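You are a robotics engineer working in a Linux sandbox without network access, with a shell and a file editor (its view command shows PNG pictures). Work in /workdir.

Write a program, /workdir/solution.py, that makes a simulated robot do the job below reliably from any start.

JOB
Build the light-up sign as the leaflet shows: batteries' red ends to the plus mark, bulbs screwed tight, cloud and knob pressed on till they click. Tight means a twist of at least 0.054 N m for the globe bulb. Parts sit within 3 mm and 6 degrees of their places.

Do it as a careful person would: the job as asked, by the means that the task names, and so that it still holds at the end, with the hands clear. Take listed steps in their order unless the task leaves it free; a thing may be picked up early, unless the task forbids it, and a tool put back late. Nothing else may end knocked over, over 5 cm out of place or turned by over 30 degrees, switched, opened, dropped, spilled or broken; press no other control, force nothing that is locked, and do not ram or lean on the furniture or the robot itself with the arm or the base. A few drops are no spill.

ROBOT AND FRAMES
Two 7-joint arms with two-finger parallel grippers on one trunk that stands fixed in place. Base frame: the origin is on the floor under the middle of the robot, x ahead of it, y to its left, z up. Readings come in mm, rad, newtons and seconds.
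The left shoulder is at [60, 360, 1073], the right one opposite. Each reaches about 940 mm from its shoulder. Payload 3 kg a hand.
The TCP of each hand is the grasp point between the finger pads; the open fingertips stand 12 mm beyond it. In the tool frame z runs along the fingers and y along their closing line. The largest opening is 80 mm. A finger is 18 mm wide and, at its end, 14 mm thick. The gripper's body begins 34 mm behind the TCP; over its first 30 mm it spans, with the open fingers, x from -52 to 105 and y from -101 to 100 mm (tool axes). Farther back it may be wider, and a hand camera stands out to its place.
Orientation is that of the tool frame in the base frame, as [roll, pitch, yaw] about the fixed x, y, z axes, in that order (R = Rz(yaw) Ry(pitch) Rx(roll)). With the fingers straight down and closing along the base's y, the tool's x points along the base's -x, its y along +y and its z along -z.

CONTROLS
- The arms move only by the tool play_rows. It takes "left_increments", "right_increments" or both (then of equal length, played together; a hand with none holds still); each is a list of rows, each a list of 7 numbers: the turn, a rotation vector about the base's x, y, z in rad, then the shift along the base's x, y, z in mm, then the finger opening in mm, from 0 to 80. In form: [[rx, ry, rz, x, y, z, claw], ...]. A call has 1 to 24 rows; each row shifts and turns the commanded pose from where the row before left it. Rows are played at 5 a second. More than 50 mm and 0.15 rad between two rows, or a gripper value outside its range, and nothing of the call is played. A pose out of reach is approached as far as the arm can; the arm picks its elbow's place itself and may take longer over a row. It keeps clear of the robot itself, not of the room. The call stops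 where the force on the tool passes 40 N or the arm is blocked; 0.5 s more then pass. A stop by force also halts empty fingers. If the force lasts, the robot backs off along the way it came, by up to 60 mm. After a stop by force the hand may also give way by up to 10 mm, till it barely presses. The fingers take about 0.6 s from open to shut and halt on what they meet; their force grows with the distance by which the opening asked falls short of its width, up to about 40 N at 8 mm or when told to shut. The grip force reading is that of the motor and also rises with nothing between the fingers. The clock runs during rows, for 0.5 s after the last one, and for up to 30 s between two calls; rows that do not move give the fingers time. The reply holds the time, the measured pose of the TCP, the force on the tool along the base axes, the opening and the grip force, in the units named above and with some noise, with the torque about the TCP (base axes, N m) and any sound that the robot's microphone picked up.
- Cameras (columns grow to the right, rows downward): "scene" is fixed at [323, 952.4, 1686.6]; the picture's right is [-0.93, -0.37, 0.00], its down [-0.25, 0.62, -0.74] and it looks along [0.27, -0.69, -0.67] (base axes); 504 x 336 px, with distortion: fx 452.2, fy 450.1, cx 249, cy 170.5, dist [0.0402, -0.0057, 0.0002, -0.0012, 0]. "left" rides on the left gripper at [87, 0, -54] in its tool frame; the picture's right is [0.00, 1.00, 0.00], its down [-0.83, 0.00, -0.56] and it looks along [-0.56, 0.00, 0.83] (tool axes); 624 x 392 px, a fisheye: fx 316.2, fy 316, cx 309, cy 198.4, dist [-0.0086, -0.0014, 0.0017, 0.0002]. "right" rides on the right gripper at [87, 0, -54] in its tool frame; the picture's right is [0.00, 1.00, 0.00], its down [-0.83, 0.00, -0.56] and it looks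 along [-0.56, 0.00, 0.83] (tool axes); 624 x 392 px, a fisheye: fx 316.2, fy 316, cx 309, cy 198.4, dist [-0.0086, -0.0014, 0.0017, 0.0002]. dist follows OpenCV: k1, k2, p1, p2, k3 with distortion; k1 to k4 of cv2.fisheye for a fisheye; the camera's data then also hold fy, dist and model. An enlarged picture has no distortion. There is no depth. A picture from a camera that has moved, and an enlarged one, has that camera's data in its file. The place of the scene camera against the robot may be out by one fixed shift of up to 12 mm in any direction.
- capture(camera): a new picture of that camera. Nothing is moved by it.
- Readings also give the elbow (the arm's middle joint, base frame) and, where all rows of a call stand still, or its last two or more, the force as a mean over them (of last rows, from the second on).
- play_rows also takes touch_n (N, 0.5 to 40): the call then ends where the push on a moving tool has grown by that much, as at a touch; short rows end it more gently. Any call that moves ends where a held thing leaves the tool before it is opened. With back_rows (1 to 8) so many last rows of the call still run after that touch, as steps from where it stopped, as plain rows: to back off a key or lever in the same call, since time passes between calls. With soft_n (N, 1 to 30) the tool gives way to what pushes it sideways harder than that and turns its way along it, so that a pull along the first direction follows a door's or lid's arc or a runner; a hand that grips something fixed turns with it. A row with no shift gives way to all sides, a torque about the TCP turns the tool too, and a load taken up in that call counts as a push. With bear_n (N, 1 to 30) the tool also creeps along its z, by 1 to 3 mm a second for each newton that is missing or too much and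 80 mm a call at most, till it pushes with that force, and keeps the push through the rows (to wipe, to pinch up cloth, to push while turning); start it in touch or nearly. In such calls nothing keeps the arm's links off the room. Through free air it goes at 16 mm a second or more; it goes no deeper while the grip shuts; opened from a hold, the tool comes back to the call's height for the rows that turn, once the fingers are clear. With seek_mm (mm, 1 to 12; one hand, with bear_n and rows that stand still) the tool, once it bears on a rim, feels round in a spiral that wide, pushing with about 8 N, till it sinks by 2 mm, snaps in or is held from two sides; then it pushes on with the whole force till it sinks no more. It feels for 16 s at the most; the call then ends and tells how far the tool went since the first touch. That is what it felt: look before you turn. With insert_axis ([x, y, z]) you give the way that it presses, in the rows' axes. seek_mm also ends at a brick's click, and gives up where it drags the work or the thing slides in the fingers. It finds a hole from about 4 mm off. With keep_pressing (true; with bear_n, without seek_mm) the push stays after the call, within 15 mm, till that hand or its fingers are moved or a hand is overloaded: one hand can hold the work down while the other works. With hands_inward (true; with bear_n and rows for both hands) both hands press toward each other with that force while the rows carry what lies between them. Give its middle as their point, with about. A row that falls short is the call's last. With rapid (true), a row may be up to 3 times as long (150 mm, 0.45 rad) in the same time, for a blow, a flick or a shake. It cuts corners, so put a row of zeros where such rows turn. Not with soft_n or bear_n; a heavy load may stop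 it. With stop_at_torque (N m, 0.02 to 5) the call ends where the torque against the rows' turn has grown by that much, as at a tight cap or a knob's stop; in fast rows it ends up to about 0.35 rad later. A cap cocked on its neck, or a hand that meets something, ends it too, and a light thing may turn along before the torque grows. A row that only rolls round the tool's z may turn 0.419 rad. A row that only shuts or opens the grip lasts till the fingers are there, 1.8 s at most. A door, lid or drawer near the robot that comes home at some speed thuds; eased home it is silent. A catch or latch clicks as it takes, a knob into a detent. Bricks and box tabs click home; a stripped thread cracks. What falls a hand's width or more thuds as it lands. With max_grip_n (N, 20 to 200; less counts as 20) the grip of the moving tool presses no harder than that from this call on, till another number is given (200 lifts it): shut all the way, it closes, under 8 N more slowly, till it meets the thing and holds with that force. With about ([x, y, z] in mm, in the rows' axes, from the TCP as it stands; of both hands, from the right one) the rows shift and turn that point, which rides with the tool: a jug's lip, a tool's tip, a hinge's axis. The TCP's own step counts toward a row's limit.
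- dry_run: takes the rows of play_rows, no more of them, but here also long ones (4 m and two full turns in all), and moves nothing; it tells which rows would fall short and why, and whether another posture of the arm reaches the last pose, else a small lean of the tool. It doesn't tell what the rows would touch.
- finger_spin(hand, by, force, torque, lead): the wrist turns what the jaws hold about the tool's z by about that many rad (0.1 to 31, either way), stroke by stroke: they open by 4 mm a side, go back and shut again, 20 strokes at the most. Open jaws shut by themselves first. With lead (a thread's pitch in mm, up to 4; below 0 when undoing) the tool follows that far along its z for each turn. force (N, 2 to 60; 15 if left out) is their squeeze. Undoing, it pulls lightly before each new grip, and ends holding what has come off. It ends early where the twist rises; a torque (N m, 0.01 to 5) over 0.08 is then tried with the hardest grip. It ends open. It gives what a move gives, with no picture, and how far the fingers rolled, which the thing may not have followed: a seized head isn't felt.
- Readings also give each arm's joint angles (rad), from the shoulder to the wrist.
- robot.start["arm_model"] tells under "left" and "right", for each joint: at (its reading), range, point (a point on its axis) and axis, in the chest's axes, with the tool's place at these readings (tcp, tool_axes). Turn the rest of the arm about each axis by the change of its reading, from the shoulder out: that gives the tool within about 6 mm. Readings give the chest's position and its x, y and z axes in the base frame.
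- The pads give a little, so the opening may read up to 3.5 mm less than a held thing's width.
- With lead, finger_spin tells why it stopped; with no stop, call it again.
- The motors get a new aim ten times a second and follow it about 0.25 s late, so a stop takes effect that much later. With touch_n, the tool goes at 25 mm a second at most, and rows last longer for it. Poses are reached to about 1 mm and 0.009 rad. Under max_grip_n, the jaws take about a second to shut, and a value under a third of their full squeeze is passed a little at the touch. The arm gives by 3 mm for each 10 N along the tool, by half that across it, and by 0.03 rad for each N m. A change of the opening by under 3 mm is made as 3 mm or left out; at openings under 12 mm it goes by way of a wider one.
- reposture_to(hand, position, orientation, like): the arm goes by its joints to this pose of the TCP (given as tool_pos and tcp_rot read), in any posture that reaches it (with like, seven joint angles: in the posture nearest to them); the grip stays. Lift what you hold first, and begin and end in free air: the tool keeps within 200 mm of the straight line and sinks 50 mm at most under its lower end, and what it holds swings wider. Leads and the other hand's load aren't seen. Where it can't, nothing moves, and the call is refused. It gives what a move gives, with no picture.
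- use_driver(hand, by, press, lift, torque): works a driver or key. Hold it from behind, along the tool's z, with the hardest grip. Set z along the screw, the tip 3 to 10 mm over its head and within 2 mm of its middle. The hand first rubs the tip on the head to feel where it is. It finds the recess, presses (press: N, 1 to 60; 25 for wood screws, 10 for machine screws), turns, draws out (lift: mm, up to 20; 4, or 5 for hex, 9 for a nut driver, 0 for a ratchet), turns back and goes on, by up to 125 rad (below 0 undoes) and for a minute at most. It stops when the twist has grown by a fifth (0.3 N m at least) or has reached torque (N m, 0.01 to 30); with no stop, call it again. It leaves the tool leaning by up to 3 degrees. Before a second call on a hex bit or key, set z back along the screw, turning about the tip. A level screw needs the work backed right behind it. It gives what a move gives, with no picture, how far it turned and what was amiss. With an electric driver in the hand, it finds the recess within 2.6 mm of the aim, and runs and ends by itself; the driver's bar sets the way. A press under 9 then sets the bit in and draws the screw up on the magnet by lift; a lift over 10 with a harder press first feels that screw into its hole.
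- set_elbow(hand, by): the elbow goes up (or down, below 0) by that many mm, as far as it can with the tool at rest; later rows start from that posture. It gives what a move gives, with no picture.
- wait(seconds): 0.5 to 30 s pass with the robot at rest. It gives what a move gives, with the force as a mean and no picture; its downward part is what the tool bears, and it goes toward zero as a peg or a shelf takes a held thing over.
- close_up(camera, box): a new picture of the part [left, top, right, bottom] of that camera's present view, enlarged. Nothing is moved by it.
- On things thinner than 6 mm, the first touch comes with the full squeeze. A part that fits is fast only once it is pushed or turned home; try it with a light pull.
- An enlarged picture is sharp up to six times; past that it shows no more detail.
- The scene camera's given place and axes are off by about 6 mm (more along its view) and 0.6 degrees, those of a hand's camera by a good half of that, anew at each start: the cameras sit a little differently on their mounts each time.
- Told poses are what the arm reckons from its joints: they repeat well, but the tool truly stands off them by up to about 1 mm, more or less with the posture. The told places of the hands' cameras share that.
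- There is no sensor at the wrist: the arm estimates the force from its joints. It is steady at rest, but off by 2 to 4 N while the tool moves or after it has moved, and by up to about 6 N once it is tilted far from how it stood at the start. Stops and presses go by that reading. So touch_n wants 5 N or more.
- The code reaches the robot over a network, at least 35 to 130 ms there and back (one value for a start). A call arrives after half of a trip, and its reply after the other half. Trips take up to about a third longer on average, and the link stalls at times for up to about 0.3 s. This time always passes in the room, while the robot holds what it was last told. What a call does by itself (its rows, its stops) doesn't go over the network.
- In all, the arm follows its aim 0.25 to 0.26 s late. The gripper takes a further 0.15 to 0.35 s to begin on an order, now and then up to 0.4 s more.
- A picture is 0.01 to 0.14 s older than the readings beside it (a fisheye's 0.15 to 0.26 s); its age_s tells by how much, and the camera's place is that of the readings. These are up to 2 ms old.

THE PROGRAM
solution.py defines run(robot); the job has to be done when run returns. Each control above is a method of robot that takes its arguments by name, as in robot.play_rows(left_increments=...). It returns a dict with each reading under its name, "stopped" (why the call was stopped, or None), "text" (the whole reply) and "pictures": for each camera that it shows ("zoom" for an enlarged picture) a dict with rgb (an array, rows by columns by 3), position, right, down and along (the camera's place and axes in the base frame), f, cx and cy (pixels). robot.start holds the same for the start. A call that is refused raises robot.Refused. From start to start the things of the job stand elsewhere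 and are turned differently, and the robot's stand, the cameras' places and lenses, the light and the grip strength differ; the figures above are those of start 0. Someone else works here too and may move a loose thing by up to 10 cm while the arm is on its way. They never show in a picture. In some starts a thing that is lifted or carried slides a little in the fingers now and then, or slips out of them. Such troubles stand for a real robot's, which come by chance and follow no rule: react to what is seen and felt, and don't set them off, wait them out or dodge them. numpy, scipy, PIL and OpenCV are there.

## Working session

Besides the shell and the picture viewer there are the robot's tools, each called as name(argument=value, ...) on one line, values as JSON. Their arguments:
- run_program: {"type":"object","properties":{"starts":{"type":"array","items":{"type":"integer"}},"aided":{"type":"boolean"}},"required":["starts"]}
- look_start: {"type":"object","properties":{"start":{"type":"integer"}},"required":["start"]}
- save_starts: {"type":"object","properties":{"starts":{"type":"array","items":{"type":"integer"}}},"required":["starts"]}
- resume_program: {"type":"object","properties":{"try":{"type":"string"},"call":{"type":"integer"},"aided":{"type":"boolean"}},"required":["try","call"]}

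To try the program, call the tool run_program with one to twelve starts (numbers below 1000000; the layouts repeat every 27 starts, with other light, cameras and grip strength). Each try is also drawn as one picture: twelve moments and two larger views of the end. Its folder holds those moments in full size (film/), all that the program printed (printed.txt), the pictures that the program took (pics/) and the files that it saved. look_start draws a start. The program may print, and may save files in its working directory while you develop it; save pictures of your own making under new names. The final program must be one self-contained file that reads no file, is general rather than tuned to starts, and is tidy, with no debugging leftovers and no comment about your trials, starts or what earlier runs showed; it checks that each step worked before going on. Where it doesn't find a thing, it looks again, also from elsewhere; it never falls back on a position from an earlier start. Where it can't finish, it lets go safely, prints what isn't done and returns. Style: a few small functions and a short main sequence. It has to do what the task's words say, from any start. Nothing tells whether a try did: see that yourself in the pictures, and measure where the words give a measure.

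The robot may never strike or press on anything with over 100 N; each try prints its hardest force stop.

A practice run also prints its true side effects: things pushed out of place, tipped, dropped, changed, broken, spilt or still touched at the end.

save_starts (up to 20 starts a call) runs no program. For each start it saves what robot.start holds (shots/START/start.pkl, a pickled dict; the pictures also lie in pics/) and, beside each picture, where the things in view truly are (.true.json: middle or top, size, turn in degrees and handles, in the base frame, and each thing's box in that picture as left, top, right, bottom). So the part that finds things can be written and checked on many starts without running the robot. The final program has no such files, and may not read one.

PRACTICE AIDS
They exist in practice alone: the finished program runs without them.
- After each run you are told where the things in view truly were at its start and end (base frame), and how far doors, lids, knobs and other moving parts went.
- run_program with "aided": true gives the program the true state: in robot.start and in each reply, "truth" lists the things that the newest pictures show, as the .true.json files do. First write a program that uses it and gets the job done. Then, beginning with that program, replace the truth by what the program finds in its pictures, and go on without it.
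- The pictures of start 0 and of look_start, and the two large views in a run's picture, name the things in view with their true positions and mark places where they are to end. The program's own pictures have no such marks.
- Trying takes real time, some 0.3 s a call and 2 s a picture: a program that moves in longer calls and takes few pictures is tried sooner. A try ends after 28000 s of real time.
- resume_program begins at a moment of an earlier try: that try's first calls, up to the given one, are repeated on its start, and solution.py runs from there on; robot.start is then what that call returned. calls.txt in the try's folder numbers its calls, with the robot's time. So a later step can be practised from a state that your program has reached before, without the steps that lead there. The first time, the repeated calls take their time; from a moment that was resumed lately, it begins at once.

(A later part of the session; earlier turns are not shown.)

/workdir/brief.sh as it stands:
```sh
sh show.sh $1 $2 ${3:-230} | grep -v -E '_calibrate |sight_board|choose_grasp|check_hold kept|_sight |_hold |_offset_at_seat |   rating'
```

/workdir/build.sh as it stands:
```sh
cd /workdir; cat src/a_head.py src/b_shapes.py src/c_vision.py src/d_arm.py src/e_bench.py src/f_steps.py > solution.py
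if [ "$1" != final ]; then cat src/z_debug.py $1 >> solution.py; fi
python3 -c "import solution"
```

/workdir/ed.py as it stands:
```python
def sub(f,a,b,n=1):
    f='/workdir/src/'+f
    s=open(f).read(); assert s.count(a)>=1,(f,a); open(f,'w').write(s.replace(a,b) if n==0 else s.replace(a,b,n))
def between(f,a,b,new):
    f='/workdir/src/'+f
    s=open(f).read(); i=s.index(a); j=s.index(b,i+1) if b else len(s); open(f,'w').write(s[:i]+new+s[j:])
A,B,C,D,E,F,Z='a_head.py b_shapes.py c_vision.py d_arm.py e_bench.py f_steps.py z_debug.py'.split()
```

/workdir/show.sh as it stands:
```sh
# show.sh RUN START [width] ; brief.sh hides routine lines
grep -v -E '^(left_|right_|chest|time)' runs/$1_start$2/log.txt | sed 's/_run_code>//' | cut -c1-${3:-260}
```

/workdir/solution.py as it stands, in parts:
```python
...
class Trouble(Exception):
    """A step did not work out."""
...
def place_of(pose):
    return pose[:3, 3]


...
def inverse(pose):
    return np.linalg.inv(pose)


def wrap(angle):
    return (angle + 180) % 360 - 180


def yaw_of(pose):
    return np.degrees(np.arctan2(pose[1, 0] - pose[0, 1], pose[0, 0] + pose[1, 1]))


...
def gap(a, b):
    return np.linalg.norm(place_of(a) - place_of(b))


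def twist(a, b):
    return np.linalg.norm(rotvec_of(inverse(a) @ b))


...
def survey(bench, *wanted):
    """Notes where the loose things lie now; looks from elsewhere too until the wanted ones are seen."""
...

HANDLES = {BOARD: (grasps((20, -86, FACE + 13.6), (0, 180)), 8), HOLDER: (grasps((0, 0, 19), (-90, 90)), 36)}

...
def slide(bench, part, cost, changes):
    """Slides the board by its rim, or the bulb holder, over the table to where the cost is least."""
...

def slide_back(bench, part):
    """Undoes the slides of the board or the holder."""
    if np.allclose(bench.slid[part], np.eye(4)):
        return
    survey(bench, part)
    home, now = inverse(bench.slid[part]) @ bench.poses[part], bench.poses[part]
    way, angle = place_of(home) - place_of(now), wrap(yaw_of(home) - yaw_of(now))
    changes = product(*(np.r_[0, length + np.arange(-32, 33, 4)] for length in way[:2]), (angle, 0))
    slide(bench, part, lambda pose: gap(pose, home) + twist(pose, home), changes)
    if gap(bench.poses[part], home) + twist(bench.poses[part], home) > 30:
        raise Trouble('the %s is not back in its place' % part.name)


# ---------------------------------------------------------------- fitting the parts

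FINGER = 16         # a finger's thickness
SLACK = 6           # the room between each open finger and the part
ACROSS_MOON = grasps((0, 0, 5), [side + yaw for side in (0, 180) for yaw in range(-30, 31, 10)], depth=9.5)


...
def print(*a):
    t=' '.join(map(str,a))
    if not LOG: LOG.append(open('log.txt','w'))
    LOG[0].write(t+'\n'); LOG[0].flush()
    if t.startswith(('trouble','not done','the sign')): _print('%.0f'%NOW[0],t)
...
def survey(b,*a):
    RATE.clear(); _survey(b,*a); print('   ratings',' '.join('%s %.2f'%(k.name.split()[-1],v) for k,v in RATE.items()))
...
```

run_program(starts=[170,171,174,175,189,191,197,198])

```text
start 170: the program ran to its end; ended at 1110 s after 472 calls; force stops 0; side effects: none; picture: runs/028_start170/film.png
truly, at the start (base frame, mm): sign board middle [806.0, 71.0, 757.0], turned -96.0 degrees; large star middle [752.0, 332.0, 751.0], turned -86.0 degrees; crescent moon middle [629.0, 294.0, 745.0], turned -121.0 degrees; globe bulb middle [597.0, -154.0, 767.0], turned -82.0 degrees; globe bulb middle [651.0, -147.0, 767.0], turned -82.0 degrees; globe bulb middle [706.0, -140.0, 767.0], turned -82.0 degrees; globe bulb middle [760.0, -132.0, 767.0], turned -82.0 degrees; globe bulb middle [815.0, -125.0, 767.0], turned -82.0 degrees; small battery middle [597.0, 38.0, 751.0], turned -80.0 degrees; small battery middle [638.0, 45.0, 751.0], turned -80.0 degrees; cloud cover middle [593.0, 187.0, 747.0], turned -74.0 degrees; dimmer knob middle [632.0, -39.0, 748.0], turned -76.0 degrees; bulb holder middle [706.0, -140.0, 749.0], turned -82.0 degrees; battery rest middle [618.0, 42.0, 744.0], turned -80.0 degrees
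truly, at the end (base frame, mm): sign board middle [803.0, 85.0, 757.0], turned -94.0 degrees; large star middle [809.0, 145.0, 765.0], turned -94.0 degrees; crescent moon middle [851.0, 22.0, 759.0], turned -94.0 degrees; globe bulb middle [851.0, 142.0, 778.0], turned 149.0 degrees; globe bulb middle [819.0, 192.0, 778.0], turned 150.0 degrees; globe bulb middle [813.0, 97.0, 778.0], turned 149.0 degrees; globe bulb middle [762.0, 177.0, 778.0], turned 149.0 degrees; globe bulb middle [759.0, 118.0, 778.0], turned 150.0 degrees; cloud cover middle [748.0, 1.0, 777.0], turned -93.0 degrees; dimmer knob middle [848.0, -31.0, 766.0], turned -51.0 degrees
1110 the sign is built

start 171: the program ran to its end; ended at 1124 s after 476 calls; force stops 0; side effects: none; picture: runs/028_start171/film.png
truly, at the start (base frame, mm): sign board middle [772.0, 66.0, 757.0], turned -90.0 degrees; large star middle [813.0, 318.0, 751.0], turned -80.0 degrees; crescent moon middle [618.0, 271.0, 745.0], turned -122.0 degrees; globe bulb middle [586.0, -160.0, 767.0], turned -89.0 degrees; globe bulb middle [641.0, -159.0, 767.0], turned -89.0 degrees; globe bulb middle [696.0, -158.0, 767.0], turned -89.0 degrees; globe bulb middle [751.0, -157.0, 767.0], turned -89.0 degrees; globe bulb middle [806.0, -156.0, 767.0], turned -89.0 degrees; small battery middle [603.0, 83.0, 751.0], turned -74.0 degrees; small battery middle [644.0, 94.0, 751.0], turned -74.0 degrees; cloud cover middle [606.0, 181.0, 747.0], turned -91.0 degrees; dimmer knob middle [569.0, 22.0, 748.0], turned -89.0 degrees; battery rest middle [623.0, 89.0, 744.0], turned -74.0 degrees; bulb holder middle [696.0, -158.0, 749.0], turned -89.0 degrees
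truly, at the end (base frame, mm): sign board middle [772.0, 81.0, 757.0], turned -89.0 degrees; large star middle [771.0, 141.0, 765.0], turned -89.0 degrees; crescent moon middle [826.0, 22.0, 759.0], turned -89.0 degrees; globe bulb middle [815.0, 142.0, 778.0], turned 155.0 degrees; globe bulb middle [779.0, 188.0, 778.0], turned 154.0 degrees; globe bulb middle [781.0, 93.0, 778.0], turned 155.0 degrees; globe bulb middle [723.0, 169.0, 778.0], turned 154.0 degrees; globe bulb middle [725.0, 110.0, 778.0], turned 154.0 degrees; cloud cover middle [725.0, -8.0, 777.0], turned -89.0 degrees; dimmer knob middle [827.0, -31.0, 766.0], turned -58.0 degrees
1124 the sign is built

start 174: the program ran to its end; ended at 1134 s after 508 calls; force stops 0; side effects: none; picture: runs/028_start174/film.png
truly, at the start (base frame, mm): sign board middle [807.0, 79.0, 757.0], turned -94.0 degrees; large star middle [795.0, 383.0, 751.0], turned -61.0 degrees; crescent moon middle [652.0, 314.0, 745.0], turned -94.0 degrees; globe bulb middle [634.0, -110.0, 767.0], turned -91.0 degrees; globe bulb middle [689.0, -112.0, 767.0], turned -91.0 degrees; globe bulb middle [744.0, -113.0, 767.0], turned -91.0 degrees; globe bulb middle [799.0, -114.0, 767.0], turned -91.0 degrees; globe bulb middle [853.0, -115.0, 767.0], turned -91.0 degrees; small battery middle [574.0, 108.0, 751.0], turned -70.0 degrees; small battery middle [613.0, 122.0, 751.0], turned -70.0 degrees; cloud cover middle [634.0, 228.0, 747.0], turned -98.0 degrees; dimmer knob middle [581.0, 11.0, 748.0], turned -73.0 degrees; battery rest middle [594.0, 115.0, 744.0], turned -70.0 degrees; bulb holder middle [744.0, -113.0, 749.0], turned -91.0 degrees
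truly, at the end (base frame, mm): sign board middle [804.0, 83.0, 757.0], turned -92.0 degrees; large star middle [803.0, 151.0, 765.0], turned -20.0 degrees; crescent moon middle [854.0, 21.0, 759.0], turned -93.0 degrees; globe bulb middle [850.0, 142.0, 778.0], turned 119.0 degrees; globe bulb middle [817.0, 190.0, 778.0], turned 63.0 degrees; globe bulb middle [814.0, 95.0, 778.0], turned 122.0 degrees; globe bulb middle [761.0, 174.0, 778.0], turned 120.0 degrees; globe bulb middle [759.0, 115.0, 778.0], turned 120.0 degrees; cloud cover middle [752.0, -3.0, 777.0], turned -92.0 degrees; dimmer knob middle [852.0, -31.0, 766.0], turned -44.0 degrees
1134 the sign is built

start 175: the program ran to its end; ended at 1092 s after 495 calls; force stops 0; side effects: none; picture: runs/028_start175/film.png
truly, at the start (base frame, mm): sign board middle [793.0, 72.0, 757.0], turned -90.0 degrees; large star middle [806.0, 379.0, 751.0], turned -82.0 degrees; crescent moon middle [612.0, 332.0, 745.0], turned -126.0 degrees; globe bulb middle [588.0, -113.0, 767.0], turned -94.0 degrees; globe bulb middle [643.0, -117.0, 767.0], turned -94.0 degrees; globe bulb middle [698.0, -121.0, 767.0], turned -94.0 degrees; globe bulb middle [752.0, -126.0, 767.0], turned -94.0 degrees; globe bulb middle [807.0, -130.0, 767.0], turned -94.0 degrees; small battery middle [596.0, 70.0, 751.0], turned -87.0 degrees; small battery middle [638.0, 72.0, 751.0], turned -87.0 degrees; cloud cover middle [600.0, 159.0, 747.0], turned -60.0 degrees; dimmer knob middle [641.0, -9.0, 748.0], turned -84.0 degrees; battery rest middle [617.0, 71.0, 744.0], turned -87.0 degrees; bulb holder middle [698.0, -121.0, 749.0], turned -94.0 degrees
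truly, at the end (base frame, mm): sign board middle [789.0, 77.0, 757.0], turned -88.0 degrees; large star middle [788.0, 137.0, 765.0], turned -88.0 degrees; crescent moon middle [842.0, 19.0, 759.0], turned -88.0 degrees; globe bulb middle [830.0, 138.0, 778.0], turned 126.0 degrees; globe bulb middle [794.0, 184.0, 778.0], turned 124.0 degrees; globe bulb middle [798.0, 89.0, 778.0], turned 155.0 degrees; globe bulb middle [739.0, 164.0, 778.0], turned 154.0 degrees; globe bulb middle [741.0, 105.0, 778.0], turned 124.0 degrees; cloud cover middle [742.0, -13.0, 777.0], turned -88.0 degrees; dimmer knob middle [845.0, -35.0, 766.0], turned -81.0 degrees
1092 the sign is built

start 189: the program ran to its end; ended at 1163 s after 515 calls; force stops 0; side effects: none; picture: runs/028_start189/film.png
truly, at the start (base frame, mm): sign board middle [825.0, 69.0, 757.0], turned -84.0 degrees; large star middle [755.0, 353.0, 751.0], turned -87.0 degrees; crescent moon middle [603.0, 304.0, 745.0], turned -107.0 degrees; globe bulb middle [608.0, -132.0, 767.0], turned -96.0 degrees; globe bulb middle [663.0, -138.0, 767.0], turned -96.0 degrees; globe bulb middle [717.0, -143.0, 767.0], turned -96.0 degrees; globe bulb middle [772.0, -149.0, 767.0], turned -96.0 degrees; globe bulb middle [827.0, -154.0, 767.0], turned -96.0 degrees; small battery middle [601.0, 42.0, 751.0], turned -69.0 degrees; small battery middle [640.0, 57.0, 751.0], turned -69.0 degrees; cloud cover middle [616.0, 159.0, 747.0], turned -61.0 degrees; dimmer knob middle [630.0, -33.0, 748.0], turned -99.0 degrees; bulb holder middle [717.0, -143.0, 749.0], turned -96.0 degrees; battery rest middle [621.0, 49.0, 744.0], turned -69.0 degrees
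truly, at the end (base frame, mm): sign board middle [816.0, 89.0, 757.0], turned -79.0 degrees; large star middle [805.0, 149.0, 765.0], turned -79.0 degrees; crescent moon middle [878.0, 41.0, 759.0], turned -79.0 degrees; globe bulb middle [848.0, 157.0, 778.0], turned 134.0 degrees; globe bulb middle [804.0, 197.0, 778.0], turned 135.0 degrees; globe bulb middle [823.0, 103.0, 778.0], turned 164.0 degrees; globe bulb middle [753.0, 168.0, 778.0], turned 165.0 degrees; globe bulb middle [765.0, 110.0, 778.0], turned 142.0 degrees; small battery middle [772.0, -9.0, 763.0], turned -79.0 degrees; cloud cover middle [784.0, -6.0, 777.0], turned -79.0 degrees; dimmer knob middle [889.0, -11.0, 766.0], turned -88.0 degrees
234 trouble: the moon is not well in the fingers
1163 the sign is built

start 191: the program ran to its end; ended at 1086 s after 458 calls; force stops 0; side effects: none; picture: runs/028_start191/film.png
truly, at the start (base frame, mm): sign board middle [766.0, 85.0, 757.0], turned -89.0 degrees; large star middle [795.0, 355.0, 751.0], turned -92.0 degrees; crescent moon middle [637.0, 379.0, 745.0], turned -107.0 degrees; globe bulb middle [581.0, -136.0, 767.0], turned -90.0 degrees; globe bulb middle [636.0, -136.0, 767.0], turned -90.0 degrees; globe bulb middle [691.0, -136.0, 767.0], turned -90.0 degrees; globe bulb middle [746.0, -137.0, 767.0], turned -90.0 degrees; globe bulb middle [801.0, -137.0, 767.0], turned -90.0 degrees; small battery middle [578.0, 75.0, 751.0], turned -87.0 degrees; small battery middle [620.0, 77.0, 751.0], turned -87.0 degrees; cloud cover middle [599.0, 206.0, 747.0], turned -76.0 degrees; dimmer knob middle [584.0, 20.0, 748.0], turned -54.0 degrees; bulb holder middle [691.0, -136.0, 749.0], turned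 -90.0 degrees; battery rest middle [599.0, 76.0, 744.0], turned -87.0 degrees
truly, at the end (base frame, mm): sign board middle [762.0, 91.0, 757.0], turned -88.0 degrees; large star middle [761.0, 151.0, 765.0], turned -87.0 degrees; crescent moon middle [817.0, 34.0, 759.0], turned -88.0 degrees; globe bulb middle [804.0, 153.0, 778.0], turned 126.0 degrees; globe bulb middle [767.0, 199.0, 778.0], turned 123.0 degrees; globe bulb middle [771.0, 104.0, 778.0], turned 126.0 degrees; globe bulb middle [712.0, 179.0, 778.0], turned 122.0 degrees; globe bulb middle [715.0, 120.0, 778.0], turned 127.0 degrees; cloud cover middle [717.0, 1.0, 777.0], turned -88.0 degrees; dimmer knob middle [819.0, -19.0, 766.0], turned -52.0 degrees
1086 the sign is built

start 197: the program ran to its end; ended at 1119 s after 496 calls; force stops 0; side effects: none; picture: runs/028_start197/film.png
truly, at the start (base frame, mm): sign board middle [806.0, 71.0, 757.0], turned -96.0 degrees; large star middle [753.0, 332.0, 751.0], turned -86.0 degrees; crescent moon middle [629.0, 293.0, 745.0], turned -121.0 degrees; globe bulb middle [597.0, -155.0, 767.0], turned -82.0 degrees; globe bulb middle [651.0, -147.0, 767.0], turned -82.0 degrees; globe bulb middle [706.0, -140.0, 767.0], turned -82.0 degrees; globe bulb middle [760.0, -133.0, 767.0], turned -82.0 degrees; globe bulb middle [815.0, -125.0, 767.0], turned -82.0 degrees; small battery middle [597.0, 38.0, 751.0], turned -80.0 degrees; small battery middle [638.0, 45.0, 751.0], turned -80.0 degrees; cloud cover middle [593.0, 186.0, 747.0], turned -74.0 degrees; dimmer knob middle [632.0, -39.0, 748.0], turned -76.0 degrees; battery rest middle [618.0, 41.0, 744.0], turned -80.0 degrees; bulb holder middle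 [706.0, -140.0, 749.0], turned -82.0 degrees
truly, at the end (base frame, mm): sign board middle [805.0, 96.0, 757.0], turned -90.0 degrees; large star middle [806.0, 156.0, 765.0], turned -90.0 degrees; crescent moon middle [857.0, 36.0, 759.0], turned -90.0 degrees; globe bulb middle [849.0, 156.0, 778.0], turned 154.0 degrees; globe bulb middle [814.0, 203.0, 778.0], turned 153.0 degrees; globe bulb middle [814.0, 108.0, 778.0], turned 137.0 degrees; globe bulb middle [759.0, 185.0, 778.0], turned 153.0 degrees; globe bulb middle [758.0, 126.0, 778.0], turned 153.0 degrees; cloud cover middle [755.0, 8.0, 777.0], turned -90.0 degrees; dimmer knob middle [857.0, -17.0, 766.0], turned -47.0 degrees
1119 the sign is built

start 198: the program ran to its end; ended at 1167 s after 497 calls; force stops 0; side effects: none; picture: runs/028_start198/film.png
truly, at the start (base frame, mm): sign board middle [772.0, 66.0, 757.0], turned -90.0 degrees; large star middle [813.0, 318.0, 751.0], turned -80.0 degrees; crescent moon middle [618.0, 271.0, 745.0], turned -122.0 degrees; globe bulb middle [586.0, -160.0, 767.0], turned -89.0 degrees; globe bulb middle [641.0, -159.0, 767.0], turned -89.0 degrees; globe bulb middle [696.0, -158.0, 767.0], turned -89.0 degrees; globe bulb middle [751.0, -157.0, 767.0], turned -89.0 degrees; globe bulb middle [806.0, -156.0, 767.0], turned -89.0 degrees; small battery middle [603.0, 83.0, 751.0], turned -74.0 degrees; small battery middle [644.0, 94.0, 751.0], turned -74.0 degrees; cloud cover middle [606.0, 181.0, 747.0], turned -91.0 degrees; dimmer knob middle [569.0, 22.0, 748.0], turned -89.0 degrees; battery rest middle [623.0, 89.0, 744.0], turned -74.0 degrees; bulb holder middle [696.0, -158.0, 749.0], turned -89.0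 degrees
truly, at the end (base frame, mm): sign board middle [770.0, 77.0, 757.0], turned -89.0 degrees; large star middle [771.0, 136.0, 765.0], turned -89.0 degrees; crescent moon middle [824.0, 18.0, 759.0], turned -89.0 degrees; globe bulb middle [813.0, 138.0, 778.0], turned 168.0 degrees; globe bulb middle [777.0, 185.0, 778.0], turned 153.0 degrees; globe bulb middle [779.0, 90.0, 778.0], turned 152.0 degrees; globe bulb middle [721.0, 165.0, 778.0], turned 153.0 degrees; globe bulb middle [723.0, 106.0, 778.0], turned 155.0 degrees; cloud cover middle [723.0, -12.0, 777.0], turned -88.0 degrees; dimmer knob middle [825.0, -35.0, 766.0], turned -56.0 degrees
1139 trouble: the board is not back in its place
1167 the sign is built
```

```bash
cd /workdir && for s in 170 171 189 197 198; do echo == $s; sh show.sh 028 $s 150 | grep -E 'best_stand board|survey|slide>|trouble' | sed -E 's/ holder.*//; s/ 7[34][0-9]\.[0-9] \| 0.0 0.0//g' | grep -A1 -E 'best_stand|slide>' | grep -v '^--' | cut -c1-140; done
```

```text
== 170
40.9 best_stand board (805.4 73.9 -95.6) -> (799.4 73.9 -95.6) cost 0.0 [0.1s]
   009_slide bring_seats>slide>sight_board 0.86 (805.9 72.8 -95.7) d (-0.5 0.4 0.0 | 0.0 0.0 0.3)
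62.5 survey board(799 74 -95)
203.5 best_stand board (800.5 74.1 -95.2) -> (758.5 104.1 -90.4) cost 27.7 [0.2s]
   029_slide bring_seats>slide>sight_board 0.95 (801.3 74.7 -95.1) d (-0.5 -0.7 0.0 | 0.0 0.0 -0.1)
229.8 survey board(759 101 -91)
305.5 best_stand board (758.8 101.8 -90.7) -> (752.8 221.8 -90.3) cost 0.0 [0.3s]
   043_slide bring_seats>slide>sight_board 0.92 (759.1 102.5 -90.7) d (-0.7 0.3 0.0 | 0.0 0.0 0.2)
332.1 survey board(752 211 -91)
1075.9 best_stand board (747.3 211.9 -89.8) -> (802.3 75.2 -93.8) cost 0.0 [0.1s]
   090_slide slide_back>slide>sight_board 0.88 (748.0 211.9 -89.8) d (-1.5 -0.7 0.0 | 0.0 0.0 0.3)
1105.9 survey board(803 86 -93)
== 171
176.6 best_stand board (771.8 65.5 -89.5) -> (765.8 95.5 -99.5) cost 30.6 [0.3s]
   027_slide bring_seats>slide>sight_board 0.95 (772.2 66.7 -89.7) d (0.3 0.4 0.0 | 0.0 0.0 0.0)
202.1 survey board(766 94 -99)
285.1 best_stand board (766.2 93.8 -99.4) -> (796.2 303.8 -99.4) cost 0.0 [0.4s]
   041_slide bring_seats>slide>sight_board 0.91 (766.4 94.6 -99.6) d (0.6 0.3 0.0 | 0.0 0.0 -0.1)
315.9 survey board(794 298 -101)
1079.0 best_stand board (793.8 295.4 -100.8) -> (771.8 63.1 -89.4) cost 0.0 [0.1s]
   087_slide slide_back>slide>sight_board 0.85 (794.5 296.3 -100.8) d (-0.8 -0.9 0.0 | 0.0 0.0 0.3)
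1115.7 survey board(772 79 -89)
== 189
40.9 best_stand board (824.0 67.8 -84.6) -> (788.0 87.8 -84.6) cost 0.0 [0.1s]
   009_slide bring_seats>slide>sight_board 0.86 (825.5 68.9 -84.7) d (0.4 -0.1 0.0 | 0.0 0.0 0.1)
66.5 survey board(788 85 -86)
195.0 best_stand board (788.5 85.7 -85.6) -> (752.5 115.7 -85.6) cost 20.9 [0.2s]
   029_slide bring_seats>slide>sight_board 0.95 (789.8 87.6 -85.6) d (-0.4 -0.1 0.0 | 0.0 0.0 0.2)
218.1 survey board(753 114 -86)
243.8 best_stand board (752.9 113.6 -86.4) -> (746.9 113.6 -79.6) cost 19.9 [0.3s]
   034_slide bring_seats>slide>sight_board 0.94 (754.0 115.1 -86.4) d (-0.0 -0.4 0.0 | 0.0 0.0 0.1)
266.5 survey board(749 111 -82)
340.2 best_stand board (748.3 110.9 -82.1) -> (736.3 200.9 -82.1) cost 0.0 [0.3s]
   048_slide bring_seats>slide>sight_board 0.93 (749.4 112.6 -82.1) d (-0.2 -0.3 0.0 | 0.0 0.0 -0.1)
365.0 survey board(739 192 -83)
487.6 best_stand board (738.2 191.5 -83.3) -> (738.2 201.5 -83.3) cost 0.0 [0.3s]
   057_slide bring_seats>slide>sight_board 0.92 (738.9 193.0 -83.3) d (0.1 0.7 0.0 | 0.0 0.0 0.1)
510.9 survey board(738 200 -84)
1130.9 best_stand board (735.8 201.2 -83.6) -> (820.7 69.0 -83.9) cost 0.0 [0.1s]
   096_slide slide_back>slide>sight_board 0.88 (736.6 202.3 -83.6) d (-1.2 -0.6 0.0 | 0.0 0.0 0.1)
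1159.1 survey board(815 88 -79)
== 197
42.0 best_stand board (804.7 70.1 -96.0) -> (798.7 70.1 -96.0) cost 0.0 [0.1s]
   009_slide bring_seats>slide>sight_board 0.86 (806.0 70.7 -96.0) d (0.9 -0.1 0.0 | 0.0 0.0 -0.0)
66.0 survey board(800 70 -96)
197.7 best_stand board (801.6 71.3 -95.7) -> (759.6 101.3 -90.6) cost 29.6 [0.3s]
   029_slide bring_seats>slide>sight_board 0.95 (803.0 72.4 -95.8) d (0.4 -0.1 0.0 | 0.0 0.0 0.2)
219.7 survey board(760 98 -92)
290.9 best_stand board (759.8 98.2 -91.9) -> (759.8 228.2 -91.9) cost 0.0 [0.3s]
   043_slide bring_seats>slide>sight_board 0.92 (760.7 99.2 -91.9) d (0.5 -0.6 0.0 | 0.0 0.0 -0.2)
319.8 survey board(760 225 -93)
1086.2 best_stand board (759.4 226.2 -92.4) -> (805.5 72.2 -95.5) cost 0.0 [0.1s]
   090_slide slide_back>slide>sight_board 0.87 (760.0 227.1 -92.5) d (-0.8 -1.0 0.0 | 0.0 0.0 0.3)
1113.8 survey board(804 95 -90)
== 198
203.6 best_stand board (771.6 68.2 -90.2) -> (765.6 98.2 -95.2) cost 32.9 [0.3s]
   029_slide bring_seats>slide>sight_board 0.94 (772.9 68.8 -90.2) d (-0.5 -0.2 0.0 | 0.0 0.0 0.2)
227.8 survey board(765 94 -96)
310.7 best_stand board (765.5 93.9 -95.7) -> (777.5 263.9 -95.1) cost 0.0 [0.3s]
   043_slide bring_seats>slide>sight_board 0.91 (766.6 94.3 -95.7) d (-0.4 -0.5 0.0 | 0.0 0.0 0.2)
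340.9 survey board(776 248 -96)
468.1 best_stand board (775.8 248.6 -95.7) -> (769.8 248.6 -95.7) cost 0.0 [0.3s]
   052_slide bring_seats>slide>sight_board 0.93 (776.9 249.2 -95.6) d (-0.6 -0.4 0.0 | 0.0 0.0 0.4)
493.1 survey board(770 248 -96)
1110.4 best_stand board (766.6 247.9 -95.0) -> (800.7 84.4 -89.4) cost 35.8 [0.2s]
   091_slide slide_back>slide>sight_board 0.88 (767.3 248.2 -95.0) d (-0.3 -0.8 0.0 | 0.0 0.0 0.3)
1138.6 survey board(799 103 -88)
1140.8 best_stand board (798.4 103.2 -87.6) -> (768.6 68.2 -89.4) cost 0.0 [0.1s]
   094_slide slide_back>slide>sight_board 0.88 (799.6 103.8 -87.5) d (-0.6 -0.3 0.0 | 0.0 0.0 0.4)
1163.0 survey board(769 76 -89)
```

```bash
cd /workdir && python3 - <<'EOF'
from ed import *
p='/workdir/src/'+E
s=open(p).read()
i=s.index('def slide_back')
s=s[:i]+'''def slide_back(bench, part):
    """Undoes the slides of the board or the holder; a second pull makes up for creep in the fingers."""
    if np.allclose(bench.slid[part], np.eye(4)):
        return
    survey(bench, part)
    home = inverse(bench.slid[part]) @ bench.poses[part]

    def cost(pose):
        return gap(pose, home) + twist(pose, home)
    for _ in range(2):
        now = bench.poses[part]
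        shifts = [np.r_[0, length + np.arange(-32, 33, 4)] for length in (place_of(home) - place_of(now))[:2]]
        if cost(now) > 10:
            slide(bench, part, cost, product(*shifts, (wrap(yaw_of(home) - yaw_of(now)), 0)))
    if cost(bench.poses[part]) > 30:
        raise Trouble('the %s is not back in its place' % part.name)


'''
open(p,'w').write(s)
sub(E,"FACE + 13.6","FACE + 13.5")
EOF
sh build.sh final; tail -5 solution.py; awk 'length>120' solution.py | wc -l; wc -l solution.py; python3 -m pyflakes solution.py 2>&1 | head; python3 - <<'EOF'
import ast,re,collections
s=open('/workdir/solution.py').read(); t=ast.parse(s)
names=[n.name for n in ast.walk(t) if isinstance(n,(ast.FunctionDef,ast.ClassDef))]
for n in t.body:
    if isinstance(n,ast.Assign):
        names+=[x.id for tg in n.targets for x in ast.walk(tg) if isinstance(x,ast.Name)]
    if isinstance(n,(ast.Import,ast.ImportFrom)): names+=[(a.asname or a.name) for a in n.names]
print('unused:',[n for n in names if len(re.findall(r'\b'+n+r'\b',s))<2])
print('longest:',sorted([(n.end_lineno-n.lineno+1,n.name) for n in ast.walk(t) if isinstance(n,ast.FunctionDef)])[-6:])
print('triple blank:',len(re.findall(r'\n\n\n\n',s)), 'opens:',re.findall(r'open\(|pickle|truth',s))
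EOF
```

```text
                break
    undone = [step.part.name for step in STEPS if step not in bench.done]
    undone += [part.name + ' back in its place' for part in (HOLDER, BOARD) if not persist(bench, slide_back, part)]
    persist(bench, travel, bench.arm, PARKS['left'], 80)
    print('not done: ' + ', '.join(undone) if undone else 'the sign is built')
0
1087 solution.py
python3.13: No module named pyflakes
unused: ['run']
longest: [(21, 'find_edges'), (22, 'retrieve'), (24, 'reach_for'), (28, 'calibrate'), (29, 'slide'), (37, 'search')]
triple blank: 0 opens: []
```

run_program(starts=[14,15,16,17,18,19,20,21,22,23,24,25])

```text
start 14: the program ran to its end; ended at 1148 s after 496 calls; force stops 0; side effects: none; picture: runs/029_start14/film.png
truly, at the start (base frame, mm): sign board middle [785.0, 59.0, 757.0], turned -88.0 degrees; large star middle [787.0, 358.0, 751.0], turned -64.0 degrees; crescent moon middle [631.0, 281.0, 745.0], turned -115.0 degrees; globe bulb middle [572.0, -144.0, 767.0], turned -95.0 degrees; globe bulb middle [627.0, -148.0, 767.0], turned -95.0 degrees; globe bulb middle [681.0, -153.0, 767.0], turned -95.0 degrees; globe bulb middle [736.0, -157.0, 767.0], turned -95.0 degrees; globe bulb middle [791.0, -162.0, 767.0], turned -95.0 degrees; small battery middle [597.0, 53.0, 751.0], turned -109.0 degrees; small battery middle [637.0, 39.0, 751.0], turned -109.0 degrees; cloud cover middle [614.0, 186.0, 747.0], turned -89.0 degrees; dimmer knob middle [648.0, -38.0, 748.0], turned -112.0 degrees; battery rest middle [617.0, 46.0, 744.0], turned -109.0 degrees; bulb holder middle [681.0, -153.0, 749.0], turned -95.0 degrees; leaflet middle [1034.0, 206.0, 873.0], turned -96.0 degrees
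truly, at the end (base frame, mm): sign board middle [779.0, 73.0, 757.0], turned -86.0 degrees; large star middle [776.0, 134.0, 765.0], turned -86.0 degrees; crescent moon middle [836.0, 18.0, 759.0], turned -86.0 degrees; globe bulb middle [819.0, 137.0, 778.0], turned 125.0 degrees; globe bulb middle [781.0, 181.0, 778.0], turned 125.0 degrees; globe bulb middle [788.0, 87.0, 778.0], turned 158.0 degrees; globe bulb middle [726.0, 159.0, 778.0], turned 156.0 degrees; globe bulb middle [731.0, 100.0, 778.0], turned -144.0 degrees; cloud cover middle [737.0, -18.0, 777.0], turned -86.0 degrees; dimmer knob middle [840.0, -35.0, 766.0], turned -109.0 degrees
the sign is built

start 15: the program ran to its end; ended at 1145 s after 503 calls; force stops 1, the hardest at 40 N; side effects: none; picture: runs/029_start15/film.png
truly, at the start (base frame, mm): sign board middle [814.0, 65.0, 757.0], turned -97.0 degrees; large star middle [786.0, 389.0, 751.0], turned -67.0 degrees; crescent moon middle [602.0, 354.0, 745.0], turned -120.0 degrees; globe bulb middle [609.0, -152.0, 767.0], turned -86.0 degrees; globe bulb middle [663.0, -149.0, 767.0], turned -86.0 degrees; globe bulb middle [718.0, -145.0, 767.0], turned -86.0 degrees; globe bulb middle [773.0, -141.0, 767.0], turned -86.0 degrees; globe bulb middle [828.0, -138.0, 767.0], turned -86.0 degrees; small battery middle [599.0, 68.0, 751.0], turned -72.0 degrees; small battery middle [639.0, 81.0, 751.0], turned -72.0 degrees; cloud cover middle [637.0, 169.0, 747.0], turned -81.0 degrees; dimmer knob middle [591.0, -57.0, 748.0], turned -101.0 degrees; bulb holder middle [718.0, -145.0, 749.0], turned -86.0 degrees; battery rest middle [619.0, 75.0, 744.0], turned -72.0 degrees
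truly, at the end (base frame, mm): sign board middle [812.0, 71.0, 757.0], turned -96.0 degrees; large star middle [820.0, 131.0, 765.0], turned -96.0 degrees; crescent moon middle [857.0, 6.0, 759.0], turned -96.0 degrees; globe bulb middle [863.0, 126.0, 778.0], turned 144.0 degrees; globe bulb middle [834.0, 177.0, 778.0], turned 146.0 degrees; globe bulb middle [823.0, 82.0, 778.0], turned 145.0 degrees; globe bulb middle [776.0, 165.0, 778.0], turned 145.0 degrees; globe bulb middle [770.0, 106.0, 778.0], turned 146.0 degrees; cloud cover middle [754.0, -11.0, 777.0], turned -96.0 degrees; dimmer knob middle [852.0, -47.0, 766.0], turned -77.0 degrees
trouble: the part slipped out of the fingers
the sign is built

start 16: the program ran to its end; ended at 1149 s after 507 calls; force stops 0; side effects: none; picture: runs/029_start16/film.png
truly, at the start (base frame, mm): sign board middle [796.0, 56.0, 757.0], turned -92.0 degrees; large star middle [763.0, 352.0, 751.0], turned -99.0 degrees; crescent moon middle [614.0, 373.0, 745.0], turned -81.0 degrees; globe bulb middle [636.0, -163.0, 767.0], turned -84.0 degrees; globe bulb middle [691.0, -157.0, 767.0], turned -84.0 degrees; globe bulb middle [746.0, -151.0, 767.0], turned -84.0 degrees; globe bulb middle [801.0, -145.0, 767.0], turned -84.0 degrees; globe bulb middle [855.0, -139.0, 767.0], turned -84.0 degrees; small battery middle [599.0, 50.0, 751.0], turned -61.0 degrees; small battery middle [635.0, 70.0, 751.0], turned -61.0 degrees; cloud cover middle [635.0, 187.0, 747.0], turned -108.0 degrees; dimmer knob middle [580.0, -19.0, 748.0], turned -115.0 degrees; battery rest middle [617.0, 60.0, 744.0], turned -61.0 degrees; bulb holder middle [746.0, -151.0, 749.0], turned -84.0 degrees
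truly, at the end (base frame, mm): sign board middle [796.0, 60.0, 757.0], turned -92.0 degrees; large star middle [800.0, 120.0, 765.0], turned -92.0 degrees; crescent moon middle [846.0, -1.0, 759.0], turned -92.0 degrees; globe bulb middle [841.0, 119.0, 778.0], turned 123.0 degrees; globe bulb middle [808.0, 168.0, 778.0], turned 150.0 degrees; globe bulb middle [806.0, 73.0, 778.0], turned 149.0 degrees; globe bulb middle [752.0, 151.0, 778.0], turned 149.0 degrees; globe bulb middle [750.0, 92.0, 778.0], turned 150.0 degrees; cloud cover middle [744.0, -26.0, 777.0], turned -91.0 degrees; dimmer knob middle [845.0, -54.0, 766.0], turned -87.0 degrees
the sign is built

start 17: the program ran to its end; ended at 1144 s after 472 calls; force stops 0; side effects: none; picture: runs/029_start17/film.png
truly, at the start (base frame, mm): sign board middle [815.0, 81.0, 757.0], turned -93.0 degrees; large star middle [863.0, 376.0, 751.0], turned -83.0 degrees; crescent moon middle [592.0, 267.0, 745.0], turned -124.0 degrees; globe bulb middle [654.0, -146.0, 767.0], turned -84.0 degrees; globe bulb middle [709.0, -140.0, 767.0], turned -84.0 degrees; globe bulb middle [764.0, -135.0, 767.0], turned -84.0 degrees; globe bulb middle [818.0, -129.0, 767.0], turned -84.0 degrees; globe bulb middle [873.0, -123.0, 767.0], turned -84.0 degrees; small battery middle [603.0, 53.0, 751.0], turned -94.0 degrees; small battery middle [645.0, 50.0, 751.0], turned -94.0 degrees; cloud cover middle [722.0, 310.0, 747.0], turned -78.0 degrees; dimmer knob middle [633.0, -10.0, 748.0], turned -76.0 degrees; battery rest middle [624.0, 52.0, 744.0], turned -94.0 degrees; bulb holder middle [764.0, -135.0, 749.0], turned -84.0 degrees
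truly, at the end (base frame, mm): sign board middle [812.0, 90.0, 757.0], turned -91.0 degrees; large star middle [814.0, 150.0, 765.0], turned -91.0 degrees; crescent moon middle [862.0, 29.0, 759.0], turned -91.0 degrees; globe bulb middle [857.0, 149.0, 778.0], turned 123.0 degrees; globe bulb middle [823.0, 197.0, 778.0], turned 152.0 degrees; globe bulb middle [821.0, 102.0, 778.0], turned 151.0 degrees; globe bulb middle [767.0, 180.0, 778.0], turned 149.0 degrees; globe bulb middle [766.0, 121.0, 778.0], turned 122.0 degrees; cloud cover middle [761.0, 3.0, 777.0], turned -91.0 degrees; dimmer knob middle [862.0, -24.0, 766.0], turned -54.0 degrees
the sign is built

start 18: the program ran to its end; ended at 1195 s after 520 calls; force stops 0; side effects: none; picture: runs/029_start18/film.png
truly, at the start (base frame, mm): sign board middle [810.0, 59.0, 757.0], turned -87.0 degrees; large star middle [824.0, 328.0, 751.0], turned -72.0 degrees; crescent moon middle [668.0, 333.0, 745.0], turned -111.0 degrees; globe bulb middle [666.0, -161.0, 767.0], turned -90.0 degrees; globe bulb middle [721.0, -161.0, 767.0], turned -90.0 degrees; globe bulb middle [776.0, -160.0, 767.0], turned -90.0 degrees; globe bulb middle [831.0, -160.0, 767.0], turned -90.0 degrees; globe bulb middle [886.0, -160.0, 767.0], turned -90.0 degrees; small battery middle [579.0, 115.0, 751.0], turned -104.0 degrees; small battery middle [620.0, 105.0, 751.0], turned -104.0 degrees; cloud cover middle [644.0, 197.0, 747.0], turned -94.0 degrees; dimmer knob middle [681.0, 3.0, 748.0], turned -98.0 degrees; battery rest middle [600.0, 110.0, 744.0], turned -104.0 degrees; bulb holder middle [776.0, -160.0, 749.0], turned -90.0 degrees
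truly, at the end (base frame, mm): sign board middle [809.0, 67.0, 757.0], turned -84.0 degrees; large star middle [803.0, 127.0, 765.0], turned -83.0 degrees; crescent moon middle [868.0, 14.0, 759.0], turned -84.0 degrees; globe bulb middle [846.0, 132.0, 778.0], turned 159.0 degrees; globe bulb middle [806.0, 175.0, 778.0], turned 158.0 degrees; globe bulb middle [817.0, 81.0, 778.0], turned 130.0 degrees; globe bulb middle [753.0, 151.0, 778.0], turned 129.0 degrees; globe bulb middle [760.0, 92.0, 778.0], turned 129.0 degrees; cloud cover middle [770.0, -26.0, 777.0], turned -84.0 degrees; dimmer knob middle [873.0, -39.0, 766.0], turned -94.0 degrees
the sign is built

start 19: the program ran to its end; ended at 1220 s after 544 calls; force stops 0; side effects: none; picture: runs/029_start19/film.png
truly, at the start (base frame, mm): sign board middle [801.0, 80.0, 757.0], turned -88.0 degrees; large star middle [806.0, 370.0, 751.0], turned -97.0 degrees; crescent moon middle [632.0, 334.0, 745.0], turned -105.0 degrees; globe bulb middle [703.0, -119.0, 767.0], turned -98.0 degrees; globe bulb middle [757.0, -127.0, 767.0], turned -98.0 degrees; globe bulb middle [812.0, -134.0, 767.0], turned -98.0 degrees; globe bulb middle [866.0, -142.0, 767.0], turned -98.0 degrees; globe bulb middle [921.0, -150.0, 767.0], turned -98.0 degrees; small battery middle [604.0, 50.0, 751.0], turned -85.0 degrees; small battery middle [645.0, 53.0, 751.0], turned -85.0 degrees; cloud cover middle [603.0, 202.0, 747.0], turned -92.0 degrees; dimmer knob middle [672.0, -56.0, 748.0], turned -86.0 degrees; battery rest middle [625.0, 51.0, 744.0], turned -85.0 degrees; bulb holder middle [812.0, -134.0, 749.0], turned -98.0 degrees
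truly, at the end (base frame, mm): sign board middle [798.0, 85.0, 757.0], turned -84.0 degrees; large star middle [792.0, 145.0, 765.0], turned -84.0 degrees; crescent moon middle [856.0, 31.0, 759.0], turned -84.0 degrees; globe bulb middle [835.0, 149.0, 778.0], turned -113.0 degrees; globe bulb middle [796.0, 193.0, 778.0], turned -112.0 degrees; globe bulb middle [806.0, 98.0, 778.0], turned -141.0 degrees; globe bulb middle [742.0, 169.0, 778.0], turned -111.0 degrees; globe bulb middle [748.0, 110.0, 778.0], turned -169.0 degrees; cloud cover middle [758.0, -8.0, 777.0], turned -84.0 degrees; dimmer knob middle [861.0, -22.0, 766.0], turned -80.0 degrees
the sign is built

start 20: the program ran to its end; ended at 1144 s after 495 calls; force stops 0; side effects: none; picture: runs/029_start20/film.png
truly, at the start (base frame, mm): sign board middle [794.0, 68.0, 757.0], turned -102.0 degrees; large star middle [780.0, 351.0, 751.0], turned -85.0 degrees; crescent moon middle [630.0, 333.0, 745.0], turned -88.0 degrees; globe bulb middle [665.0, -144.0, 767.0], turned -91.0 degrees; globe bulb middle [720.0, -145.0, 767.0], turned -91.0 degrees; globe bulb middle [775.0, -146.0, 767.0], turned -91.0 degrees; globe bulb middle [830.0, -147.0, 767.0], turned -91.0 degrees; globe bulb middle [885.0, -148.0, 767.0], turned -91.0 degrees; small battery middle [575.0, 126.0, 751.0], turned -110.0 degrees; small battery middle [615.0, 111.0, 751.0], turned -110.0 degrees; cloud cover middle [603.0, 235.0, 747.0], turned -101.0 degrees; dimmer knob middle [616.0, -36.0, 748.0], turned -62.0 degrees; battery rest middle [595.0, 119.0, 744.0], turned -110.0 degrees; bulb holder middle [775.0, -146.0, 749.0], turned -91.0 degrees
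truly, at the end (base frame, mm): sign board middle [792.0, 74.0, 757.0], turned -101.0 degrees; large star middle [805.0, 133.0, 765.0], turned -101.0 degrees; crescent moon middle [831.0, 6.0, 759.0], turned -101.0 degrees; globe bulb middle [846.0, 125.0, 778.0], turned 110.0 degrees; globe bulb middle [821.0, 178.0, 778.0], turned 140.0 degrees; globe bulb middle [804.0, 85.0, 778.0], turned 143.0 degrees; globe bulb middle [763.0, 171.0, 778.0], turned 139.0 degrees; globe bulb middle [752.0, 113.0, 778.0], turned 141.0 degrees; cloud cover middle [727.0, -3.0, 777.0], turned -101.0 degrees; dimmer knob middle [822.0, -46.0, 766.0], turned -48.0 degrees
the sign is built

start 21: the program ran to its end; ended at 1094 s after 466 calls; force stops 0; side effects: none; picture: runs/029_start21/film.png
truly, at the start (base frame, mm): sign board middle [795.0, 84.0, 757.0], turned -91.0 degrees; large star middle [845.0, 375.0, 751.0], turned -75.0 degrees; crescent moon middle [593.0, 365.0, 745.0], turned -131.0 degrees; globe bulb middle [675.0, -124.0, 767.0], turned -96.0 degrees; globe bulb middle [729.0, -129.0, 767.0], turned -96.0 degrees; globe bulb middle [784.0, -135.0, 767.0], turned -96.0 degrees; globe bulb middle [839.0, -140.0, 767.0], turned -96.0 degrees; globe bulb middle [894.0, -145.0, 767.0], turned -96.0 degrees; small battery middle [572.0, 56.0, 751.0], turned -66.0 degrees; small battery middle [610.0, 73.0, 751.0], turned -66.0 degrees; cloud cover middle [636.0, 233.0, 747.0], turned -103.0 degrees; dimmer knob middle [622.0, -45.0, 748.0], turned -78.0 degrees; battery rest middle [591.0, 65.0, 744.0], turned -66.0 degrees; bulb holder middle [784.0, -135.0, 749.0], turned -96.0 degrees
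truly, at the end (base frame, mm): sign board middle [792.0, 88.0, 757.0], turned -90.0 degrees; large star middle [792.0, 148.0, 765.0], turned -90.0 degrees; crescent moon middle [844.0, 28.0, 759.0], turned -89.0 degrees; globe bulb middle [835.0, 148.0, 778.0], turned 123.0 degrees; globe bulb middle [800.0, 195.0, 778.0], turned 153.0 degrees; globe bulb middle [801.0, 100.0, 778.0], turned 153.0 degrees; globe bulb middle [744.0, 177.0, 778.0], turned 153.0 degrees; globe bulb middle [745.0, 118.0, 778.0], turned 124.0 degrees; cloud cover middle [743.0, -1.0, 777.0], turned -90.0 degrees; dimmer knob middle [845.0, -25.0, 766.0], turned -84.0 degrees
the sign is built

start 22: the program ran to its end; ended at 1144 s after 488 calls; force stops 0; side effects: none; picture: runs/029_start22/film.png
truly, at the start (base frame, mm): sign board middle [768.0, 85.0, 757.0], turned -91.0 degrees; large star middle [768.0, 380.0, 751.0], turned -69.0 degrees; crescent moon middle [596.0, 332.0, 745.0], turned -107.0 degrees; globe bulb middle [647.0, -130.0, 767.0], turned -87.0 degrees; globe bulb middle [702.0, -127.0, 767.0], turned -87.0 degrees; globe bulb middle [757.0, -123.0, 767.0], turned -87.0 degrees; globe bulb middle [812.0, -120.0, 767.0], turned -87.0 degrees; globe bulb middle [867.0, -117.0, 767.0], turned -87.0 degrees; small battery middle [577.0, 81.0, 751.0], turned -73.0 degrees; small battery middle [617.0, 94.0, 751.0], turned -73.0 degrees; cloud cover middle [628.0, 224.0, 747.0], turned -90.0 degrees; dimmer knob middle [635.0, 7.0, 748.0], turned -77.0 degrees; battery rest middle [597.0, 88.0, 744.0], turned -73.0 degrees; bulb holder middle [757.0, -123.0, 749.0], turned -87.0 degrees
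truly, at the end (base frame, mm): sign board middle [765.0, 88.0, 757.0], turned -90.0 degrees; large star middle [766.0, 149.0, 765.0], turned -90.0 degrees; crescent moon middle [818.0, 29.0, 759.0], turned -90.0 degrees; globe bulb middle [809.0, 149.0, 778.0], turned 125.0 degrees; globe bulb middle [774.0, 196.0, 778.0], turned 121.0 degrees; globe bulb middle [775.0, 101.0, 778.0], turned 124.0 degrees; globe bulb middle [718.0, 177.0, 778.0], turned 123.0 degrees; globe bulb middle [719.0, 119.0, 778.0], turned 124.0 degrees; cloud cover middle [716.0, 0.0, 777.0], turned -90.0 degrees; dimmer knob middle [818.0, -24.0, 766.0], turned -76.0 degrees
the sign is built

start 23: the program ran to its end; ended at 1278 s after 566 calls; force stops 1, the hardest at 40 N; side effects: none; picture: runs/029_start23/film.png
truly, at the start (base frame, mm): sign board middle [830.0, 60.0, 757.0], turned -91.0 degrees; large star middle [830.0, 383.0, 751.0], turned -78.0 degrees; crescent moon middle [651.0, 362.0, 745.0], turned -117.0 degrees; globe bulb middle [600.0, -161.0, 767.0], turned -85.0 degrees; globe bulb middle [655.0, -156.0, 767.0], turned -85.0 degrees; globe bulb middle [709.0, -152.0, 767.0], turned -85.0 degrees; globe bulb middle [764.0, -148.0, 767.0], turned -85.0 degrees; globe bulb middle [819.0, -143.0, 767.0], turned -85.0 degrees; small battery middle [633.0, 116.0, 751.0], turned -116.0 degrees; small battery middle [671.0, 97.0, 751.0], turned -116.0 degrees; cloud cover middle [676.0, 215.0, 747.0], turned -67.0 degrees; dimmer knob middle [634.0, -87.0, 748.0], turned -92.0 degrees; bulb holder middle [709.0, -152.0, 749.0], turned -85.0 degrees; battery rest middle [652.0, 107.0, 744.0], turned -116.0 degrees
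truly, at the end (base frame, mm): sign board middle [823.0, 81.0, 757.0], turned -88.0 degrees; large star middle [822.0, 142.0, 765.0], turned -88.0 degrees; crescent moon middle [877.0, 23.0, 759.0], turned -88.0 degrees; globe bulb middle [865.0, 143.0, 778.0], turned 64.0 degrees; globe bulb middle [830.0, 189.0, 778.0], turned 167.0 degrees; globe bulb middle [832.0, 94.0, 778.0], turned -178.0 degrees; globe bulb middle [774.0, 170.0, 778.0], turned -176.0 degrees; globe bulb middle [776.0, 111.0, 778.0], turned -178.0 degrees; cloud cover middle [776.0, -8.0, 777.0], turned -88.0 degrees; dimmer knob middle [878.0, -30.0, 766.0], turned -61.0 degrees
trouble: the part slipped out of the fingers
the sign is built

start 24: the program ran to its end; ended at 1057 s after 452 calls; force stops 0; side effects: none; picture: runs/029_start24/film.png
truly, at the start (base frame, mm): sign board middle [779.0, 91.0, 757.0], turned -90.0 degrees; large star middle [783.0, 377.0, 751.0], turned -70.0 degrees; crescent moon middle [643.0, 360.0, 745.0], turned -131.0 degrees; globe bulb middle [586.0, -157.0, 767.0], turned -89.0 degrees; globe bulb middle [641.0, -157.0, 767.0], turned -89.0 degrees; globe bulb middle [696.0, -156.0, 767.0], turned -89.0 degrees; globe bulb middle [751.0, -156.0, 767.0], turned -89.0 degrees; globe bulb middle [806.0, -155.0, 767.0], turned -89.0 degrees; small battery middle [573.0, 122.0, 751.0], turned -113.0 degrees; small battery middle [612.0, 105.0, 751.0], turned -113.0 degrees; cloud cover middle [603.0, 222.0, 747.0], turned -94.0 degrees; dimmer knob middle [667.0, -102.0, 748.0], turned -83.0 degrees; battery rest middle [592.0, 114.0, 744.0], turned -113.0 degrees; bulb holder middle [696.0, -156.0, 749.0], turned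 -89.0 degrees
truly, at the end (base frame, mm): sign board middle [778.0, 96.0, 757.0], turned -87.0 degrees; large star middle [775.0, 157.0, 765.0], turned -87.0 degrees; crescent moon middle [832.0, 39.0, 759.0], turned -87.0 degrees; globe bulb middle [819.0, 158.0, 778.0], turned 125.0 degrees; globe bulb middle [782.0, 204.0, 778.0], turned 123.0 degrees; globe bulb middle [786.0, 109.0, 778.0], turned -54.0 degrees; globe bulb middle [727.0, 183.0, 778.0], turned -85.0 degrees; globe bulb middle [730.0, 124.0, 778.0], turned -105.0 degrees; cloud cover middle [732.0, 6.0, 777.0], turned -87.0 degrees; dimmer knob middle [835.0, -14.0, 766.0], turned -81.0 degrees
the sign is built

start 25: the program ran to its end; ended at 1136 s after 506 calls; force stops 0; side effects: none; picture: runs/029_start25/film.png
truly, at the start (base frame, mm): sign board middle [772.0, 67.0, 757.0], turned -90.0 degrees; large star middle [751.0, 355.0, 751.0], turned -94.0 degrees; crescent moon middle [622.0, 333.0, 745.0], turned -117.0 degrees; globe bulb middle [574.0, -145.0, 767.0], turned -95.0 degrees; globe bulb middle [628.0, -149.0, 767.0], turned -95.0 degrees; globe bulb middle [683.0, -154.0, 767.0], turned -95.0 degrees; globe bulb middle [738.0, -159.0, 767.0], turned -95.0 degrees; globe bulb middle [793.0, -164.0, 767.0], turned -95.0 degrees; small battery middle [596.0, 87.0, 751.0], turned -107.0 degrees; small battery middle [636.0, 75.0, 751.0], turned -107.0 degrees; cloud cover middle [608.0, 237.0, 747.0], turned -98.0 degrees; dimmer knob middle [633.0, 20.0, 748.0], turned -67.0 degrees; battery rest middle [616.0, 81.0, 744.0], turned -107.0 degrees; bulb holder middle [683.0, -154.0, 749.0], turned -95.0 degrees
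truly, at the end (base frame, mm): sign board middle [770.0, 69.0, 757.0], turned -87.0 degrees; large star middle [768.0, 130.0, 765.0], turned -87.0 degrees; crescent moon middle [825.0, 12.0, 759.0], turned -87.0 degrees; globe bulb middle [811.0, 131.0, 778.0], turned 124.0 degrees; globe bulb middle [775.0, 177.0, 778.0], turned 126.0 degrees; globe bulb middle [779.0, 82.0, 778.0], turned 125.0 degrees; globe bulb middle [720.0, 156.0, 778.0], turned 111.0 degrees; globe bulb middle [722.0, 98.0, 778.0], turned 126.0 degrees; cloud cover middle [725.0, -21.0, 777.0], turned -88.0 degrees; dimmer knob middle [827.0, -41.0, 766.0], turned -64.0 degrees
trouble: the cloud is not well in the fingers
the sign is built
```

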